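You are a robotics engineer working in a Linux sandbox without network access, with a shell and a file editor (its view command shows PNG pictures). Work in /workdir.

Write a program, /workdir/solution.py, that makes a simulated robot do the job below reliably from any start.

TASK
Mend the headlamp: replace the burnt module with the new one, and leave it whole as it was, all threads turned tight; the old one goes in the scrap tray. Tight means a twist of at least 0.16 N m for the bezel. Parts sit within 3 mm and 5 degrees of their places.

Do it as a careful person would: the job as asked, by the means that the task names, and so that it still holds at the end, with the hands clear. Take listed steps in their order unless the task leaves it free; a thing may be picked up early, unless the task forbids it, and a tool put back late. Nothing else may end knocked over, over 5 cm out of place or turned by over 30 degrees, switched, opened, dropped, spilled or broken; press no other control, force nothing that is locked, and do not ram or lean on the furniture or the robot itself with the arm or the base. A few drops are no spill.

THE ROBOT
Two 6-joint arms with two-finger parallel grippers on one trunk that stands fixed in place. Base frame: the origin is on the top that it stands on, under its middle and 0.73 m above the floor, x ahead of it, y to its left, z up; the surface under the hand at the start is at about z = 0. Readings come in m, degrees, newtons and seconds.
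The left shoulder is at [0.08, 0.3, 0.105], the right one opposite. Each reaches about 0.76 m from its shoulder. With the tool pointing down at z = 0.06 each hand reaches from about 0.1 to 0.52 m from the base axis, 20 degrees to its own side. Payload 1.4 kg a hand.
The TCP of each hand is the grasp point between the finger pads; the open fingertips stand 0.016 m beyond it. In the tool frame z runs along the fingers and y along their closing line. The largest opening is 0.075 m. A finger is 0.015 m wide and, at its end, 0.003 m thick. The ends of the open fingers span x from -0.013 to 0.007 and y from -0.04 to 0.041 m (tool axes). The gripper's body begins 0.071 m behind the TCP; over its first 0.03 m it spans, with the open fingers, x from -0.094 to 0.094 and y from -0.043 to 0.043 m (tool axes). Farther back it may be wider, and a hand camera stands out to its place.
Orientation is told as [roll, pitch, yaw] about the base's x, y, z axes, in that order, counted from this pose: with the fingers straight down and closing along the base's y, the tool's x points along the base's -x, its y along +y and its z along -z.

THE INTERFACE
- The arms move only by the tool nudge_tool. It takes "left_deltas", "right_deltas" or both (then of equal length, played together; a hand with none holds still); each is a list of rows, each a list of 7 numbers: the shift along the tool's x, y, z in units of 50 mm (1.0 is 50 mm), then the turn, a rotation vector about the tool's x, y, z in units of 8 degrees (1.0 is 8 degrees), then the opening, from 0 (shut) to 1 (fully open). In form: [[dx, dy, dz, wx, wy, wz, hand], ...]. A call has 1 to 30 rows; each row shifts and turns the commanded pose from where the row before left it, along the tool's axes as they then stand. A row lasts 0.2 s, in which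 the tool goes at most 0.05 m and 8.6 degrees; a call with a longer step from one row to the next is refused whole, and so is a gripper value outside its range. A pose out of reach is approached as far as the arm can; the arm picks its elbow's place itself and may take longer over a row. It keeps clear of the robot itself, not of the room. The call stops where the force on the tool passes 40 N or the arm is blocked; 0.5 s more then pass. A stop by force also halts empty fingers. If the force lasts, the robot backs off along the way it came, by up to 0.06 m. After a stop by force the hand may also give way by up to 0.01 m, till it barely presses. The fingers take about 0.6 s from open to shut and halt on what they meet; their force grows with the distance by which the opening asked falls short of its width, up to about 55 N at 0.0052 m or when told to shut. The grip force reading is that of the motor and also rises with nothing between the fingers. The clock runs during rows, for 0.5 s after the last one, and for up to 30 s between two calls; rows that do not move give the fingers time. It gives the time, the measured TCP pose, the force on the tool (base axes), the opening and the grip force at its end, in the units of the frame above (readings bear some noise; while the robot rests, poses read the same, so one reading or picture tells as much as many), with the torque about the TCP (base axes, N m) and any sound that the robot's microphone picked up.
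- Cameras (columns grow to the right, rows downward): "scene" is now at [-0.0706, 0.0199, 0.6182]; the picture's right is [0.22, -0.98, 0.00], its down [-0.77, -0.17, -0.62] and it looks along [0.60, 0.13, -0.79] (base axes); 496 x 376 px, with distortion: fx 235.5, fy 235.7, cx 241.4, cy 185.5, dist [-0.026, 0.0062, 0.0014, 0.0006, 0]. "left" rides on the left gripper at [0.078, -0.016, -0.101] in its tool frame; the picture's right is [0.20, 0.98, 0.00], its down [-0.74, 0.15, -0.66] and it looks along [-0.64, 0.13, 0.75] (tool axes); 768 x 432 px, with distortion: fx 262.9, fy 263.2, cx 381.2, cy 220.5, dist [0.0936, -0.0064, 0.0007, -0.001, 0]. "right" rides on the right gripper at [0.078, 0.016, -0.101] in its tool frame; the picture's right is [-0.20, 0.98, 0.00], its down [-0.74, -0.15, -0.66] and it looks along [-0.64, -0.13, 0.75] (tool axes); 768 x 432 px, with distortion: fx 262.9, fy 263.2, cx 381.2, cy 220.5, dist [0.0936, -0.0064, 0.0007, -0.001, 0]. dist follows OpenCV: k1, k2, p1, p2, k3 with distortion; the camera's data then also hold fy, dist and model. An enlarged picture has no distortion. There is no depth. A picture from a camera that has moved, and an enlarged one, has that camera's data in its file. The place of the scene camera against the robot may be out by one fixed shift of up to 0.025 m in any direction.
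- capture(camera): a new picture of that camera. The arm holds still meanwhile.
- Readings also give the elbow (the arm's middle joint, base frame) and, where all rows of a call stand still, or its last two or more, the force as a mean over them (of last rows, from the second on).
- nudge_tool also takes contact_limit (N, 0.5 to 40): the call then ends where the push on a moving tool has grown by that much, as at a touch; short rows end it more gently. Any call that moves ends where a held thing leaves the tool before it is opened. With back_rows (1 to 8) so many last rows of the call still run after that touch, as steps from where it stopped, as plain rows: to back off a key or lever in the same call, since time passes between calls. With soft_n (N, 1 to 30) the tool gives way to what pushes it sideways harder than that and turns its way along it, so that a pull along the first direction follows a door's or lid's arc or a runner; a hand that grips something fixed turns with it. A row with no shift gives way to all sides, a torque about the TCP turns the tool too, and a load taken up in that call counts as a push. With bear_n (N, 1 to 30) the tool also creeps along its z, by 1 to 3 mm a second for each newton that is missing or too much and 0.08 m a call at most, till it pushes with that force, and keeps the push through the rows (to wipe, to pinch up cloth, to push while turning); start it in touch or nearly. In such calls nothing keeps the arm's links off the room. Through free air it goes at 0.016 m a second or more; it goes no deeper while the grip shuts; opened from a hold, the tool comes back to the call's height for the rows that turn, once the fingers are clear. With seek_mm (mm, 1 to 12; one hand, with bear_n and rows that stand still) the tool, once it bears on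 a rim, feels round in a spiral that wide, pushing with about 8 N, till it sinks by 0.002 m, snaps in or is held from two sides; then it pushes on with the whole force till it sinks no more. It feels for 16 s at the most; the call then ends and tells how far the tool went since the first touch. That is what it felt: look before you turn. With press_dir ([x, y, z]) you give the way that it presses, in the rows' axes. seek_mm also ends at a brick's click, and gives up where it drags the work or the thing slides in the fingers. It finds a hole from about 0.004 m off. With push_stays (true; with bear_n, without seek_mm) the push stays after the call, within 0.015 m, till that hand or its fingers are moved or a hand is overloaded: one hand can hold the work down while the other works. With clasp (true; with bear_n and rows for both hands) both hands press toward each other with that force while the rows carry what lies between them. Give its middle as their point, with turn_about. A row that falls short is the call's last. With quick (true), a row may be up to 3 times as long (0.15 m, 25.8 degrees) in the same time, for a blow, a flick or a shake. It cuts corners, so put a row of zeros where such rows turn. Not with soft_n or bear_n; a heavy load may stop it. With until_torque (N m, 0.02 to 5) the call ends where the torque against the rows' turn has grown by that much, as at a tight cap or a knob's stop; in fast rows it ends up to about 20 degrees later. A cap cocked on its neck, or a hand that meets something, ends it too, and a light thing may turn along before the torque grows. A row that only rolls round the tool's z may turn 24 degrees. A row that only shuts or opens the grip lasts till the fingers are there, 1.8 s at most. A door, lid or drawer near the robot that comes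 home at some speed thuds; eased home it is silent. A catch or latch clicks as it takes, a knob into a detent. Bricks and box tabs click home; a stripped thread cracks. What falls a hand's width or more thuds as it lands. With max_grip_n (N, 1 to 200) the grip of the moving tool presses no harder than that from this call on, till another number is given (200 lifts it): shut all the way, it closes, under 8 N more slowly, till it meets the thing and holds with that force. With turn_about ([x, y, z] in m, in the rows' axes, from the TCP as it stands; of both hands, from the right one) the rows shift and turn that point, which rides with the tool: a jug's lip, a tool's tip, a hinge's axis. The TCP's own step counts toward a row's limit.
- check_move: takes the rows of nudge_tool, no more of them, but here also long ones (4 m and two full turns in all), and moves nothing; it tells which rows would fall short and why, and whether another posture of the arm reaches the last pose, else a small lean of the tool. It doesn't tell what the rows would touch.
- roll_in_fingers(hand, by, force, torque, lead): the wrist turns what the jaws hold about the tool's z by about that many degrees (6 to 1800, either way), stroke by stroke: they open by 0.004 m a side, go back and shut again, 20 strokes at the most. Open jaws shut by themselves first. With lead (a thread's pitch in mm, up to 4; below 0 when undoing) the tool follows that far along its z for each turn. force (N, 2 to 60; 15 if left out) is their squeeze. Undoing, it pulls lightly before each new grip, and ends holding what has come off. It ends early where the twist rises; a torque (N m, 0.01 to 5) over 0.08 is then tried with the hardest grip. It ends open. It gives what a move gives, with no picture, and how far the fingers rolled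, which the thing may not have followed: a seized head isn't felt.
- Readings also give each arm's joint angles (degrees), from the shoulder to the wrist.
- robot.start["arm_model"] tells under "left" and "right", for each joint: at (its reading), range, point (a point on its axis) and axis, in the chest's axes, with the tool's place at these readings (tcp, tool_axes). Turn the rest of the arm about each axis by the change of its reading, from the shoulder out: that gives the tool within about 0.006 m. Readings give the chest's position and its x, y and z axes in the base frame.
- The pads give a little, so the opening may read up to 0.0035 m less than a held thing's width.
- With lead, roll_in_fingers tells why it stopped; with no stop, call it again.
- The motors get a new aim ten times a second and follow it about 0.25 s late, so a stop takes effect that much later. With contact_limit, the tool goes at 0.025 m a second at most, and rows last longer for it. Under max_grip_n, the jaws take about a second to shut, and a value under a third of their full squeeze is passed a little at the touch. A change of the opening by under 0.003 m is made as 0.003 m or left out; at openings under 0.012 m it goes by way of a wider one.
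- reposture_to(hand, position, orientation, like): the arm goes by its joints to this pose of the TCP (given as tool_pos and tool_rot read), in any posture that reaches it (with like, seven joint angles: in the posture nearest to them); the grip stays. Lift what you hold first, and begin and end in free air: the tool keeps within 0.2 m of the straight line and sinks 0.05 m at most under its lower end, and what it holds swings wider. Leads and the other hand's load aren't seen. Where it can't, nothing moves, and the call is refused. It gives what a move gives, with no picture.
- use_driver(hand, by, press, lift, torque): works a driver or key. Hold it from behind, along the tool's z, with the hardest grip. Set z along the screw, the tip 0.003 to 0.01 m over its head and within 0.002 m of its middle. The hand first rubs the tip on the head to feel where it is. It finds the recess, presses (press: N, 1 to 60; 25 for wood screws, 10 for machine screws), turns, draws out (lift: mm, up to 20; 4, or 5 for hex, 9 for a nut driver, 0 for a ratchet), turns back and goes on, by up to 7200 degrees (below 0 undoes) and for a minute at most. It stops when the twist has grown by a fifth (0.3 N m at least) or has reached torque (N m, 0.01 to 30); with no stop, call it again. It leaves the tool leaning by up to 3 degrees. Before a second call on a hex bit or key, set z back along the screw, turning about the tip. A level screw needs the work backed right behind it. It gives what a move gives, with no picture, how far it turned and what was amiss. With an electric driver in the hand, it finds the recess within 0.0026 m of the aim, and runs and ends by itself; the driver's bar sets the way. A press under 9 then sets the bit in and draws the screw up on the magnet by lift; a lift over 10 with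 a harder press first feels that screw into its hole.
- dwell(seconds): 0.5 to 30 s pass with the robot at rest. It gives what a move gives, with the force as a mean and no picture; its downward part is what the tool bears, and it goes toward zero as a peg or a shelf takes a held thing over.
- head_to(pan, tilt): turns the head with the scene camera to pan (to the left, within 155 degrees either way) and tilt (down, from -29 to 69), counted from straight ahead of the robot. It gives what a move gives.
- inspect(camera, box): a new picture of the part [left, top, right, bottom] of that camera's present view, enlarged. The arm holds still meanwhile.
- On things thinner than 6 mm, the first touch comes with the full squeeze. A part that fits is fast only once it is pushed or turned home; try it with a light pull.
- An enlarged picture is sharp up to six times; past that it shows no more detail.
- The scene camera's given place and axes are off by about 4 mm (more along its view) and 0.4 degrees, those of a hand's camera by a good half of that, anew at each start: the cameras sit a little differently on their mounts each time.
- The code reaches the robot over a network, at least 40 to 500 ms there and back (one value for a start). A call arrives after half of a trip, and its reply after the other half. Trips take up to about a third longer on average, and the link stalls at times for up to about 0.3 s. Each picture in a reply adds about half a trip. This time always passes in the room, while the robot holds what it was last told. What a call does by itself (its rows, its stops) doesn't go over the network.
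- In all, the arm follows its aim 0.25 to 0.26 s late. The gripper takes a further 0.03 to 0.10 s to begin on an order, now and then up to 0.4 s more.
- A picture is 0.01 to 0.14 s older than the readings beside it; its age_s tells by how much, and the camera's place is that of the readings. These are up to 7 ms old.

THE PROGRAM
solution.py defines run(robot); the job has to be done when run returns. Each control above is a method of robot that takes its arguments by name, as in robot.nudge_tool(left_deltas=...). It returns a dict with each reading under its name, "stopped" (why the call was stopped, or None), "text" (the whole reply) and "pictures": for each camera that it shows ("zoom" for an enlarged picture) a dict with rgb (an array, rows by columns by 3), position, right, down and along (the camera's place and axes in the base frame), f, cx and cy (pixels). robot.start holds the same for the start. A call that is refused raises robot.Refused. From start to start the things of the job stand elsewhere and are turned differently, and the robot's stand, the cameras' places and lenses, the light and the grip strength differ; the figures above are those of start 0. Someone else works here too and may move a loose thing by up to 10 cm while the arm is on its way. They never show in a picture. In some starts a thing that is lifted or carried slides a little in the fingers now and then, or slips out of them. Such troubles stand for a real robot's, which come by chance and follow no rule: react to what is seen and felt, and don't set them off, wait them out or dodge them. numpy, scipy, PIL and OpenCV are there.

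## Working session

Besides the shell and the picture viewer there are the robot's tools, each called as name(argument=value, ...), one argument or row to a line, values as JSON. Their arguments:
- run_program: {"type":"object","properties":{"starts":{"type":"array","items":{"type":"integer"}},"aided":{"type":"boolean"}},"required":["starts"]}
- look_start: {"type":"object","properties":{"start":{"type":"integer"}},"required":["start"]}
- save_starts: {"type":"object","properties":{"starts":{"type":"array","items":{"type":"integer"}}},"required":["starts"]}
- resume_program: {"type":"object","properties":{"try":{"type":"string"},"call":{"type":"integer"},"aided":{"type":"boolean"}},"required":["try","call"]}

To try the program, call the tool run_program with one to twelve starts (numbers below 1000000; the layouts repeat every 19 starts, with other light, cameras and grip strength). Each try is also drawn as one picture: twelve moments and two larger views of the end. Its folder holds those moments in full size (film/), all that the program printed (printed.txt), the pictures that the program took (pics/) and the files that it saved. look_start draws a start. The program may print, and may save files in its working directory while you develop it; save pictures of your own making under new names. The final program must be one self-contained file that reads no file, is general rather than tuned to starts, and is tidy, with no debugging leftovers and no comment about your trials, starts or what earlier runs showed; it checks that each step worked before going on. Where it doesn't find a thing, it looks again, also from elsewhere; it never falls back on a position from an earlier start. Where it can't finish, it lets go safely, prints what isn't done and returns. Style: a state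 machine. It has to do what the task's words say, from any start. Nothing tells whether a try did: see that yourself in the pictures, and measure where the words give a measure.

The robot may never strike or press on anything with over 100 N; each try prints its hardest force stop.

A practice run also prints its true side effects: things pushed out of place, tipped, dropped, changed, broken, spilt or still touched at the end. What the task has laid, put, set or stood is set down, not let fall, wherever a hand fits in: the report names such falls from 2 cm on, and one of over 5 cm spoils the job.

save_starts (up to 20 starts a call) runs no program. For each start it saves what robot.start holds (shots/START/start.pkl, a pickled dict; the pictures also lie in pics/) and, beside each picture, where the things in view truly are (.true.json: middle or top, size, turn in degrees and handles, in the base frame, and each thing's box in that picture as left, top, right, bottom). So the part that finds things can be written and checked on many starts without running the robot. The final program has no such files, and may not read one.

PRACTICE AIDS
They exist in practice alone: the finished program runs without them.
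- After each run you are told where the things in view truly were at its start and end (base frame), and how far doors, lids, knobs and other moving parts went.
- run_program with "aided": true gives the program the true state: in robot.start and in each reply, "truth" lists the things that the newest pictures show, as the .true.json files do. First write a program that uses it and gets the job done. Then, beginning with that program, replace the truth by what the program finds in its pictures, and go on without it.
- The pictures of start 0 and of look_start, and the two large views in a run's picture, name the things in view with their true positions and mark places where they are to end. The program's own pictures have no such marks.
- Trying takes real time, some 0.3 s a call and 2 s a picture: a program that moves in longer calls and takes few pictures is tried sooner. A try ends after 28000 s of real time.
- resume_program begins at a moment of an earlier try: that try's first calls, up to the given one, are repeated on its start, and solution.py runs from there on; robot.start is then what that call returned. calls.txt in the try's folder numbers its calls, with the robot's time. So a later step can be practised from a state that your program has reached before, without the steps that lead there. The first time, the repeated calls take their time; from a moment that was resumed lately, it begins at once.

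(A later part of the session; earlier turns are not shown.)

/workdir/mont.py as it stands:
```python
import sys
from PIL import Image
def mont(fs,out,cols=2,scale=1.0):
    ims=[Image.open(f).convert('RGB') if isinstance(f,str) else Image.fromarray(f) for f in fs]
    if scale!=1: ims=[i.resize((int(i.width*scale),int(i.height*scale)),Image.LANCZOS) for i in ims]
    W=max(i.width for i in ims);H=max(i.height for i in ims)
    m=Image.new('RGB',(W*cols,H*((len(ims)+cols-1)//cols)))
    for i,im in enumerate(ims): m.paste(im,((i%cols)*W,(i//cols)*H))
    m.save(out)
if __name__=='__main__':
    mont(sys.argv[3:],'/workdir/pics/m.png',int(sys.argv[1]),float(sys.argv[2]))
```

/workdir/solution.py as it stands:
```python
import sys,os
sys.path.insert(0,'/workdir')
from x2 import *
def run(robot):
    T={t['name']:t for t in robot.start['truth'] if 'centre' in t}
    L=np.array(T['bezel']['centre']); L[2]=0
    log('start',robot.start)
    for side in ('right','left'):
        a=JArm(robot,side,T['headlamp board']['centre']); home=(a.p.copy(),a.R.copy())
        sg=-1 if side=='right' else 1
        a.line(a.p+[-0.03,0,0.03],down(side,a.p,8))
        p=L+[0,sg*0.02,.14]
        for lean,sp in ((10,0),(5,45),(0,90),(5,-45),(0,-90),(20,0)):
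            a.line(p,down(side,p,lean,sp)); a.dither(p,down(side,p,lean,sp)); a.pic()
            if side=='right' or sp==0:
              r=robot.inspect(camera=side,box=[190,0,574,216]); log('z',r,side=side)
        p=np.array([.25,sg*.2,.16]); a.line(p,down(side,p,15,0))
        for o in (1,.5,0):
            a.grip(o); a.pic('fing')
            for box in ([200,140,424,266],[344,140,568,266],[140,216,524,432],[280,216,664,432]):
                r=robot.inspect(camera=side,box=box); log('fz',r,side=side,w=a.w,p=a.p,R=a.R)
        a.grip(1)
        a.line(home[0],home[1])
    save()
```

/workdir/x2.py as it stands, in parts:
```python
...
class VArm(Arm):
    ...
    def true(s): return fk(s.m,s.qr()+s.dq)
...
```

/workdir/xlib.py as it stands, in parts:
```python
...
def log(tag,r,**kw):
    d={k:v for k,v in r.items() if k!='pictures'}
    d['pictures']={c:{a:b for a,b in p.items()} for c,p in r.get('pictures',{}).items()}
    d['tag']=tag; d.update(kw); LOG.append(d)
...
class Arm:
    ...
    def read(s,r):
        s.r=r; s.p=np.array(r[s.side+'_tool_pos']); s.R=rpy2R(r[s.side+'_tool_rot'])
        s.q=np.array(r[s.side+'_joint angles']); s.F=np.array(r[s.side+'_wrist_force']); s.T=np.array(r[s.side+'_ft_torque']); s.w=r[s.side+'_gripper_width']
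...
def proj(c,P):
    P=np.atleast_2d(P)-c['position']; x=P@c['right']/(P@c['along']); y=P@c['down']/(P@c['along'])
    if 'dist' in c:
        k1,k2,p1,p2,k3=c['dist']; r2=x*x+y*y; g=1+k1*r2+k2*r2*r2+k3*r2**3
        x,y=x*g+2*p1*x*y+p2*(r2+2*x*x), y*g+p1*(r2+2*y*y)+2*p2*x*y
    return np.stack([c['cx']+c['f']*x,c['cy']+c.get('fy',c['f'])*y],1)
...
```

View /workdir/pics/m.png

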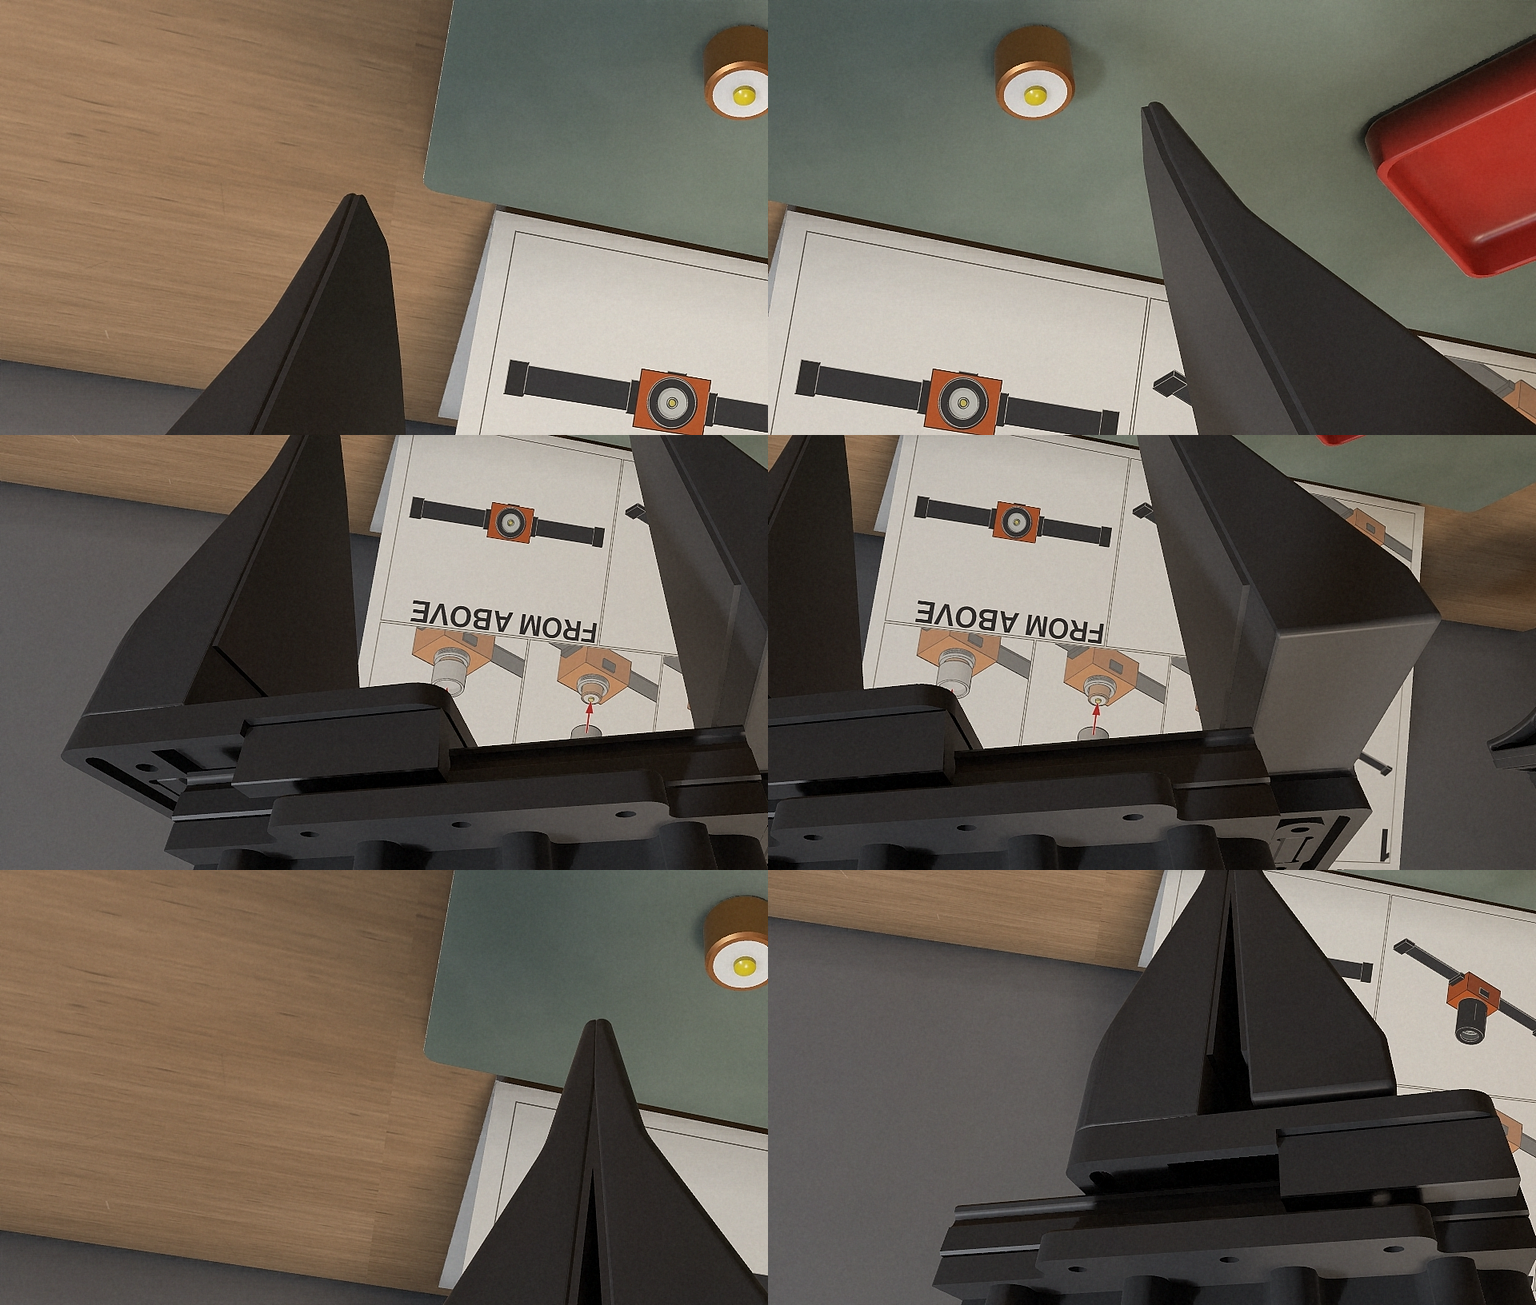

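save_starts(
  starts=[100,101,102,103,104,105,106,107,108,109,110,111,112,113,114,115,116,117,118,119],
)

```text
shots/100: start.pkl, pics/000_scene.true.json, pics/000_right.true.json, pics/000_left.true.json
shots/101: start.pkl, pics/000_scene.true.json, pics/000_right.true.json, pics/000_left.true.json
shots/102: start.pkl, pics/000_scene.true.json, pics/000_right.true.json, pics/000_left.true.json
shots/103: start.pkl, pics/000_scene.true.json, pics/000_right.true.json, pics/000_left.true.json
shots/104: start.pkl, pics/000_scene.true.json, pics/000_right.true.json, pics/000_left.true.json
shots/105: start.pkl, pics/000_scene.true.json, pics/000_right.true.json, pics/000_left.true.json
shots/106: start.pkl, pics/000_scene.true.json, pics/000_right.true.json, pics/000_left.true.json
shots/107: start.pkl, pics/000_scene.true.json, pics/000_right.true.json, pics/000_left.true.json
shots/108: start.pkl, pics/000_scene.true.json, pics/000_right.true.json, pics/000_left.true.json
shots/109: start.pkl, pics/000_scene.true.json, pics/000_right.true.json, pics/000_left.true.json
shots/110: start.pkl, pics/000_scene.true.json, pics/000_right.true.json, pics/000_left.true.json
shots/111: start.pkl, pics/000_scene.true.json, pics/000_right.true.json, pics/000_left.true.json
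shots/112: start.pkl, pics/000_scene.true.json, pics/000_right.true.json, pics/000_left.true.json
shots/113: start.pkl, pics/000_scene.true.json, pics/000_right.true.json, pics/000_left.true.json
shots/114: start.pkl, pics/000_scene.true.json, pics/000_right.true.json, pics/000_left.true.json
shots/115: start.pkl, pics/000_scene.true.json, pics/000_right.true.json, pics/000_left.true.json
shots/116: start.pkl, pics/000_scene.true.json, pics/000_right.true.json, pics/000_left.true.json
shots/117: start.pkl, pics/000_scene.true.json, pics/000_right.true.json, pics/000_left.true.json
shots/118: start.pkl, pics/000_scene.true.json, pics/000_right.true.json, pics/000_left.true.json
shots/119: start.pkl, pics/000_scene.true.json, pics/000_right.true.json, pics/000_left.true.json
```

```bash
cd /workdir; cat > col.py <<'EOF'
from xlib import *
import json,glob,cv2,os
from mont import mont
S=sorted(int(os.path.basename(d)) for d in glob.glob('shots/*'))
def ch(v): v=v+4.; return np.stack([np.log(v[...,1]/v[...,0]),np.log(v[...,1]/v[...,2]),v[...,1]],-1)
rows=[]
for s in S:
    d=pickle.load(open(f'shots/{s}/start.pkl','rb')); T={t['name']:t for t in json.load(open(f'shots/{s}/pics/000_scene.true.json'))['things'] if 'centre' in t}
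    B=np.array(T['headlamp board']['centre']); o=[]
    for cam in ('scene','right','left'):
        c=d['pictures'][cam]; im=cv2.blur(c['rgb'].astype(float),(3,3))
        def smp(P):
            u=proj(c,np.array(P)).round().astype(int); ok=(u[:,0]>0)&(u[:,0]<im.shape[1])&(u[:,1]>0)&(u[:,1]<(im.shape[0] if cam=='scene' else 170))
            return np.median(ch(im[u[ok,1],u[ok,0]]),0) if ok.sum()>5 else np.full(3,np.nan)
        g=smp([B+[x,y,0] for x in np.arange(-.13,.14,.01) for y in np.arange(-.21,.22,.01)])
        w=smp([B+[x,y,-.012] for x in np.arange(-.13,.14,.01) for y in (-.28,-.3,-.32,.28,.3,.32)])
        o+=[*g,*w]
    rows.append(o)
rows=np.array(rows)
for k,cam in enumerate(('scene','right','left')):
    print(cam,'green lnG/R,lnG/B,G | wood'); print(np.round(np.nanpercentile(rows[:,6*k:6*k+6],[0,10,50,90,100],axis=0),2))
mont([f'shots/{s}/pics/000_{c}.png' for s in (100,101,102,103,104,105,106,107,108,109) for c in ('left','right')],'pics/m.png',4,.5)
print([ (s,pickle.load(open(f'shots/{s}/start.pkl','rb'))['pictures']['right']['f']) for s in S[-3:]])
for s in S[19:24]: print(s,[(t['name'],t['centre'],t['yaw']) for t in json.load(open(f'shots/{s}/pics/000_scene.true.json'))['things'] if 'centre' in t and t['name'] in ('new module','bezel','scrap tray')], s%19)
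EOF
python3 col.py
```

```text
scene green lnG/R,lnG/B,G | wood
[[ -0.08   0.07  96.    -0.35   0.23  94.33]
 [ -0.01   0.1  101.44  -0.28   0.27  97.  ]
 [  0.01   0.13 113.33  -0.26   0.29 108.89]
 [  0.05   0.16 121.04  -0.23   0.31 118.  ]
 [  0.1    0.18 124.33  -0.18   0.33 129.  ]]
right green lnG/R,lnG/B,G | wood
[[ -0.04   0.08 104.22  -0.32   0.22  94.94]
 [  0.01   0.1  110.56  -0.27   0.23 101.07]
 [  0.03   0.12 122.83  -0.24   0.25 118.33]
 [  0.06   0.16 132.37  -0.21   0.3  132.98]
 [  0.09   0.17 153.67  -0.18   0.32 137.72]]
left green lnG/R,lnG/B,G | wood
[[ -0.91   0.09  62.    -0.33   0.24  76.83]
 [ -0.74   0.1   75.4   -0.3    0.27  88.67]
 [ -0.     0.14 108.67  -0.26   0.3  109.67]
 [  0.03   0.17 127.67  -0.22   0.34 126.64]
 [  0.05   0.22 139.56  -0.2    0.37 142.83]]
[(117, 262.9), (118, 262.9), (119, 262.9)]
100 [('new module', [0.471, -0.144, 0.023], 138.0), ('bezel', [0.32, -0.05, 0.067], -90.0), ('scrap tray', [0.415, 0.135, 0.022], -90.0)] 5
101 [('new module', [0.434, -0.12, 0.023], -35.0), ('bezel', [0.32, -0.05, 0.067], -90.0), ('scrap tray', [0.415, 0.135, 0.022], -90.0)] 6
102 [('new module', [0.428, -0.112, 0.023], 96.0), ('bezel', [0.32, 0.0, 0.067], -90.0), ('scrap tray', [0.415, 0.185, 0.022], -90.0)] 7
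103 [('new module', [0.386, -0.207, 0.023], 70.0), ('bezel', [0.32, 0.0, 0.067], -90.0), ('scrap tray', [0.441, -0.015, 0.022], -73.0)] 8
104 [('new module', [0.363, -0.085, 0.023], -82.0), ('bezel', [0.27, -0.1, 0.067], -90.0), ('scrap tray', [0.365, 0.085, 0.022], -90.0)] 9/workdir/col.py:13: RuntimeWarning: invalid value encountered in cast
  u=proj(c,np.array(P)).round().astype(int); ok=(u[:,0]>0)&(u[:,0]<im.shape[1])&(u[:,1]>0)&(u[:,1]<(im.shape[0] if cam=='scene' else 170))
```

View /workdir/pics/m.png

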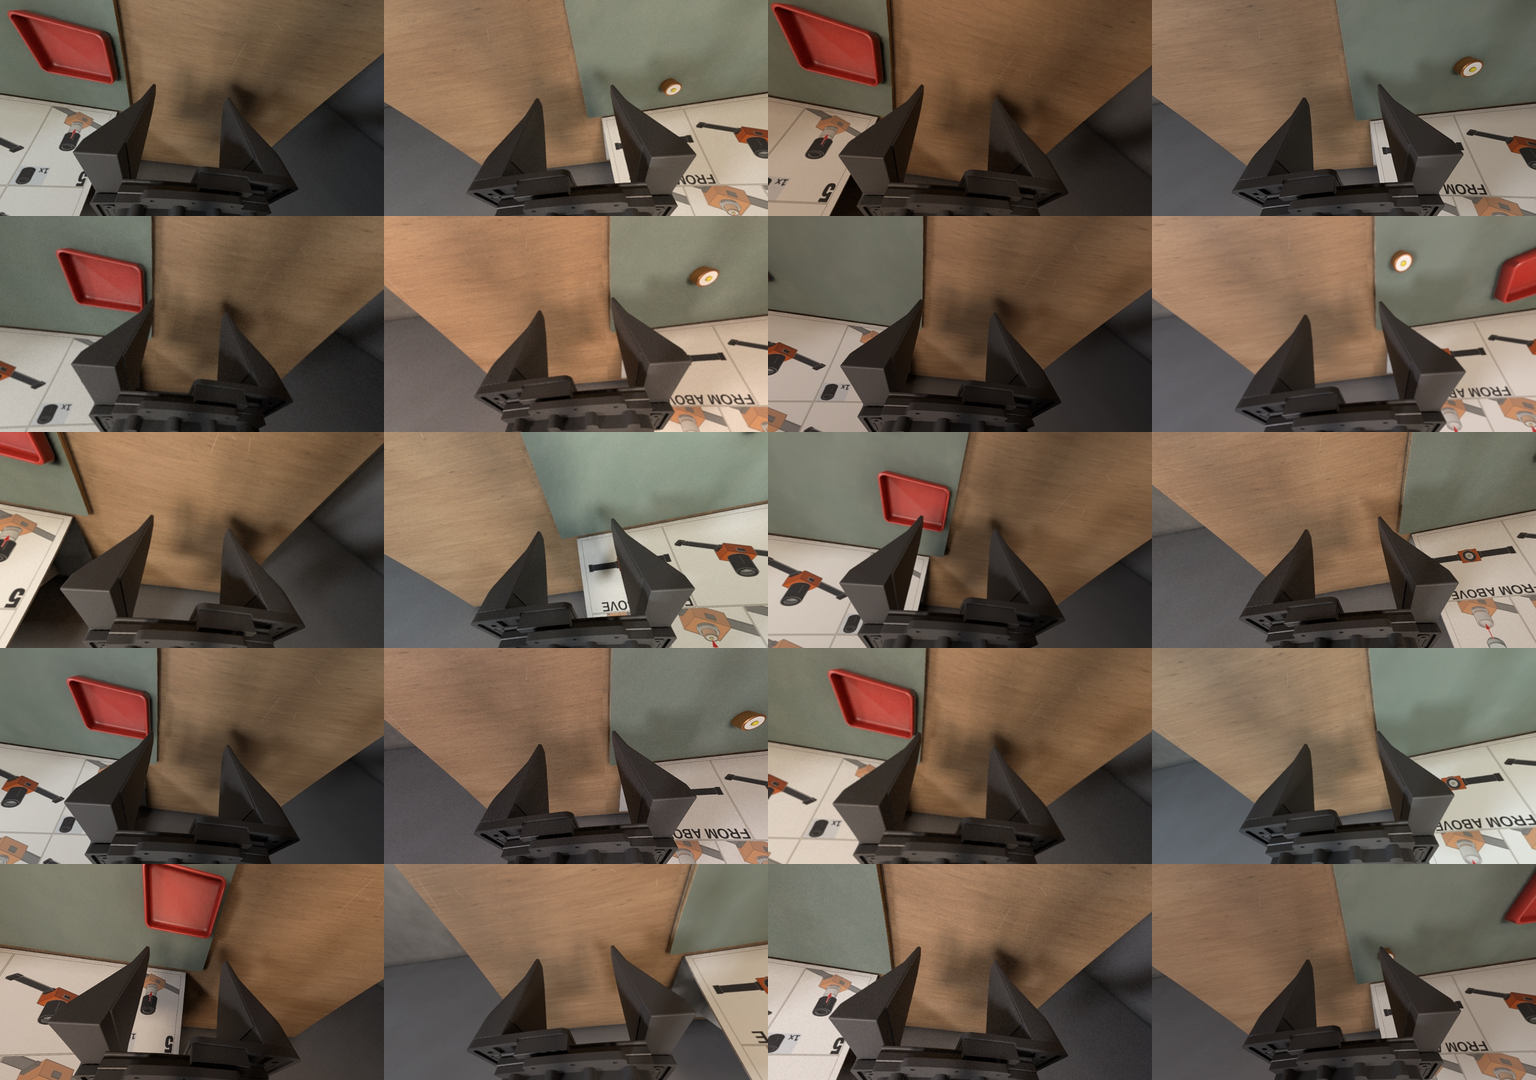

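```bash
cd /workdir
mkdir -p src; cat > src/10_geometry.py <<'EOF'
# ---------------------------------------------------------------- geometry

UP = np.array([0.0, 0.0, 1.0])
FINGERS_DOWN = np.diag([-1.0, 1.0, -1.0])


def turn(vector):
    """Rotation matrix of a rotation vector."""
    return cv2.Rodrigues(np.asarray(vector, float))[0]


def turn_vector(matrix):
    return Rotation.from_matrix(matrix).as_rotvec()


def frame(axes=np.eye(3), origin=(0, 0, 0)):
    result = np.eye(4)
    result[:3, :3], result[:3, 3] = axes, origin
    return result


def nudge_frame(six):
    """Frame for three small turns and three shifts."""
    return frame(turn(six[:3]), six[3:6])


def apply(pose, points):
    return np.asarray(points) @ pose[:3, :3].T + pose[:3, 3]


def unit(vectors):
    vectors = np.asarray(vectors, float)
    return vectors / (np.linalg.norm(vectors, axis=-1, keepdims=True) + 1e-12)


def square_up(axes):
    left, _, right = np.linalg.svd(axes)
    return left @ right


def distance(a, b):
    """Distance in plan view."""
    return float(np.hypot(a[0] - b[0], a[1] - b[1]))


def at_height(point, z):
    return np.array([point[0], point[1], z])


class Chain:
    """Kinematics of one arm in the base frame; angles in radians."""

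    def __init__(self, start, side):
        model = start["arm_model"][side]
        joints = [i for i, axis in enumerate(model["axis"]) if np.any(axis)]
        chest = frame(square_up(np.transpose(start["chest axes"])), start["chest position"])
        self.home = np.radians(model["at"])[joints]
        self.limits = np.radians(model["range"])[joints]
        self.points = apply(chest, np.array(model["point"])[joints])
        self.axes = unit(np.array(model["axis"])[joints]) @ chest[:3, :3].T
        self.tool = chest @ frame(square_up(np.transpose(model["tool_axes"])), model["tcp"])

    def walk(self, angles):
        pose, points, axes = np.eye(4), [], []
        for point, axis, angle in zip(self.points, self.axes, angles - self.home):
            points.append(apply(pose, point))
            axes.append(pose[:3, :3] @ axis)
            spin = turn(axis * angle)
            pose = pose @ frame(spin, point - spin @ point)
        return pose @ self.tool, np.array(points), np.array(axes)

    def forward(self, angles):
        return self.walk(angles)[0]

    def inverse(self, goal, angles):
        """Joint angles near the given ones that reach the goal, or None."""
        angles = np.array(angles)
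        for _ in range(40):
            pose, points, axes = self.walk(angles)
            miss = np.r_[goal[:3, 3] - pose[:3, 3], 0.2 * turn_vector(goal[:3, :3] @ pose[:3, :3].T)]
            if np.abs(miss).max() < 2e-6:
                return angles
            slope = np.vstack([np.cross(axes, pose[:3, 3] - points).T, 0.2 * axes.T])
            step = np.linalg.solve(slope.T @ slope + 1e-6 * np.eye(6), slope.T @ miss)
            angles += step / max(1.0, np.abs(step).max() / 0.3)
        return None


def robust_fit(misses, start, mean, information, scale, rounds=4):
    """Gauss-Newton fit of pixel misses with a Gaussian prior.

    Returns the parameters, their information matrix and the misses left.
    """
    values = np.array(start, float)
    for _ in range(rounds):
        miss = misses(values)
        slope = np.stack([(misses(values + 1e-6 * e) - miss) / 1e-6 for e in np.eye(len(values))], 1)
        weight = 1 / (1 + (miss / scale) ** 2) ** 2 / scale ** 2
        total = information + (slope.T * weight) @ slope
        values -= np.linalg.solve(total, slope.T @ (weight * miss) + information @ (values - mean))
    return values, total, misses(values)


def spread(*sigmas):
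    """Information matrix of independent errors."""
    return np.diag(1 / np.hstack(sigmas).astype(float) ** 2)


EOF
cat > src/20_view.py <<'EOF'
# ---------------------------------------------------------------- pictures

class View:
    """A picture with its lens and its pose (camera to world)."""

    def __init__(self, picture):
        self.rgb = np.asarray(picture["rgb"], np.float32)
        self.height, self.width = self.rgb.shape[:2]
        self.focal = np.array([picture["f"], picture.get("fy", picture["f"])])
        self.centre = np.array([picture["cx"], picture["cy"]])
        self.lens = np.array(picture.get("dist", np.zeros(5)), float)
        axes = np.stack([picture["right"], picture["down"], picture["along"]], 1)
        self.told = frame(square_up(axes), picture["position"])
        self.pose = self.told
        self.hidden = np.zeros((self.height, self.width), np.uint8)

    def local(self, points, pose=None):
        pose = self.pose if pose is None else pose
        return (np.asarray(points) - pose[:3, 3]) @ pose[:3, :3]

    def project(self, points, pose=None):
        local = self.local(points, pose)
        flat = np.clip(local[..., :2] / np.maximum(local[..., 2:], 1e-3), -2.5, 2.5)
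        x, y = flat[..., 0], flat[..., 1]
        k1, k2, p1, p2, k3 = self.lens
        r2 = np.minimum(x * x + y * y, 6.0)
        gain = 1 + r2 * (k1 + r2 * (k2 + r2 * k3))
        bent = np.stack([x * gain + 2 * p1 * x * y + p2 * (r2 + 2 * x * x),
                         y * gain + 2 * p2 * x * y + p1 * (r2 + 2 * y * y)], -1)
        return bent * self.focal + self.centre

    def rays(self, pixels):
        """Directions in the camera's own axes."""
        flat = (np.reshape(pixels, (-1, 1, 2)) - self.centre) / self.focal
        flat = cv2.undistortPoints(flat, np.eye(3), self.lens)[:, 0]
        return np.c_[flat, np.ones(len(flat))]

    def on_plane(self, pixels, z):
        rays = self.rays(pixels) @ self.pose[:3, :3].T
        return self.pose[:3, 3] + rays * (z - self.pose[2, 3]) / np.minimum(rays[:, 2:], -1e-3)

    def pixels_per_metre(self, point):
        return self.focal[0] / max(self.local(point)[2], 0.02)

    def shows(self, pixels, margin=2):
        """Which pixels lie in the picture and are not known to be covered."""
        x, y = np.round(pixels).astype(int).T
        inside = (x >= margin) & (x < self.width - margin) & (y >= margin) & (y < self.height - margin)
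        return inside & (self.hidden[np.clip(y, 0, self.height - 1), np.clip(x, 0, self.width - 1)] == 0)

    def hide(self, points, margin):
        """Marks the convex outline of the points, grown by a margin in metres, as covered."""
        hull = cv2.convexHull(np.round(self.project(points)).astype(np.int32))
        grow = int(np.ceil(2 * margin * self.pixels_per_metre(np.mean(points, 0))))
        cv2.fillConvexPoly(self.hidden, hull, 1)
        cv2.polylines(self.hidden, [hull], True, 1, max(1, grow))

    @cached_property
    def tones(self):
        """Log brightness, redness and yellowness: edges in them outlast shadows."""
        red, green, blue = np.log(cv2.GaussianBlur(self.rgb, (0, 0), 0.8) + 20).transpose(2, 0, 1)
        return np.dstack([(red + 2 * green + blue) / 4, 1.5 * (red - green), green - blue])

    def sample(self, image, pixels):
        pixels = np.asarray(pixels, np.float32)
        return cv2.remap(image, pixels[..., 0], pixels[..., 1], cv2.INTER_LINEAR, borderMode=cv2.BORDER_REPLICATE)

    def normals(self, points, outward, pose=None):
        """Pixels of outline points and the picture's normals there, from 3-D (tangent, outward) pairs."""
        pixels = self.project(points, pose)
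        along = unit(self.project(points + 1e-4 * outward[:, 0], pose) - pixels)
        normals = np.stack([along[:, 1], -along[:, 0]], 1)
        side = np.sum((self.project(points + 1e-4 * outward[:, 1], pose) - pixels) * normals, 1)
        return pixels, normals * np.where(side < 0, -1, 1)[:, None]

    def edges(self, pixels, normals, reach, rising):
        """Finds the edge across each normal; rising is +1 or -1 where the outside is brighter or darker.

        Returns the edge pixels and which of them are clear.
        """
        steps = np.arange(-reach - 1.5, reach + 1.6, 0.5)
        lines = pixels[:, None] + normals[:, None] * steps[:, None]
        beside = normals[:, None, ::-1] * [1, -1]
        tones = sum(self.sample(self.tones, lines + k * beside) for k in (-1.5, 0, 1.5)) / 3
        change = tones[:, 4:] - tones[:, :-4]
        strength = np.linalg.norm(change, axis=2)
        steps = steps[2:-2]
        before, here, after = strength[:, :-2], strength[:, 1:-1], strength[:, 2:]
        peak = (here >= before) & (here > after) & (change[:, 1:-1, 0] * np.reshape(rising, (-1, 1)) >= 0)
        merit = peak * np.sqrt(here) * np.exp(-0.5 * (steps[1:-1] / (0.7 * reach)) ** 2)
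        rows, best = np.arange(len(pixels)), merit.argmax(1)
        a, b, c = before[rows, best], here[rows, best], after[rows, best]
        offset = steps[best + 1] + 0.25 * np.clip((a - c) / (a - 2 * b + c - 1e-9), -1, 1)
        clear = peak[rows, best] & (b > EDGE_FLOOR) & self.shows(pixels)
        return pixels + normals * offset[:, None], clear


EOF
cat > src/00_head.py <<'EOF'
from functools import cached_property

import cv2
import numpy as np
from scipy.spatial.transform import Rotation

EDGE_FLOOR = 0.035

EOF
cat > build.py <<'EOF'
import glob
open('/workdir/lamp.py','w').write(''.join(open(f).read() for f in sorted(glob.glob('/workdir/src/*.py'))).rstrip()+'\n')
EOF
python3 build.py
cat > fing.py <<'EOF'
from lamp import *
import pickle
from xlib import rpy2R
from scipy.optimize import least_squares
from mont import mont
np.set_printoptions(suppress=True,linewidth=200,precision=4)
L=pickle.load(open('runs/012_start4/log.pkl','rb')); S=L[0]
NOM={}
for side in ('right','left'):
    ch=Chain(S,side); NOM[side]=np.linalg.inv(ch.tool)@View(S['pictures'][side]).told; print(side,NOM[side][:3])
F=[l for l in L if l['tag']=='fz']
V=[View(l['pictures']['zoom']) for l in F]
for v,l in zip(V,F): v.pose=NOM[l['side']]
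picks={'tip':[(0,-1,352,194),(1,1,385,101),(8,-1,598,149)],'knee':[(0,-1,266,322),(1,1,479,209),(8,1,648,268)],
 'iknee':[(0,-1,388,247),(1,1,375,157)],'itip':[(0,-1,363,196),(1,1,374,107)],
 'sh':[(2,-1,128,200),(3,1,644,138),(10,-1,1112-768,1020-870),(10,1,1385-768,1031-870)],
 'iroot':[(2,-1,359,252),(3,1,430,295)],'oroot':[(2,-1,85,280),(3,1,672,180)]}
def f(x):
    r=[]
    for k,(n,ps) in enumerate(picks.items()):
        for i,sg,u,v in ps:
            p=x[3+3*k:6+3*k]; P=np.array([p[0],sg*(F[i]['w']/2+p[1]),p[2]])-x[:3]*[0,1,0]
            r+=list((V[i].project(P)-[u,v])*(0.02 if 'root' in n else 1))
    return np.array(r)
s=least_squares(f,np.zeros(3+3*len(picks)))
print(s.x[:3]); 
for k,n in enumerate(picks): print(n,s.x[3+3*k:6+3*k]*1000)
print(np.round(s.fun,1))
EOF
python3 fing.py
```

```text
right [[-0.2024 -0.7382 -0.6435  0.0786]
 [ 0.9793 -0.1526 -0.1329  0.0171]
 [-0.0001 -0.6571  0.7538 -0.1026]]
left [[ 0.2034 -0.7377 -0.6437  0.0776]
 [ 0.9791  0.1536  0.1334 -0.0155]
 [ 0.0005 -0.6574  0.7536 -0.1015]]
[  0.      -0.0013 -13.989 ]
tip [ 9.5345 -0.4904  6.1781]
knee [  8.6301   5.0519 -18.9294]
iknee [ 2.362  -3.6266  2.8279]
itip [11.5679 -3.695   2.0162]
sh [  5.5297  22.4851 -53.614 ]
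iroot [-46.2374  -0.9195 -48.1368]
oroot [  9.3655  19.8794 -66.3047]
[  1.1  -2.    7.9   0.5   6.9  -1.1   6.2  -0.5  10.    3.4  -5.5  -4.8  -1.1  -6.3   1.    5.9  -0.3  -1.9   0.3   1.8  -2.9   7.7 -16.4 -20.1 -10.6  33.1  -0.8 -11.2   0.1   0.7  -0.1  -0.7  -0.
  -0.2   0.    0.1]
```

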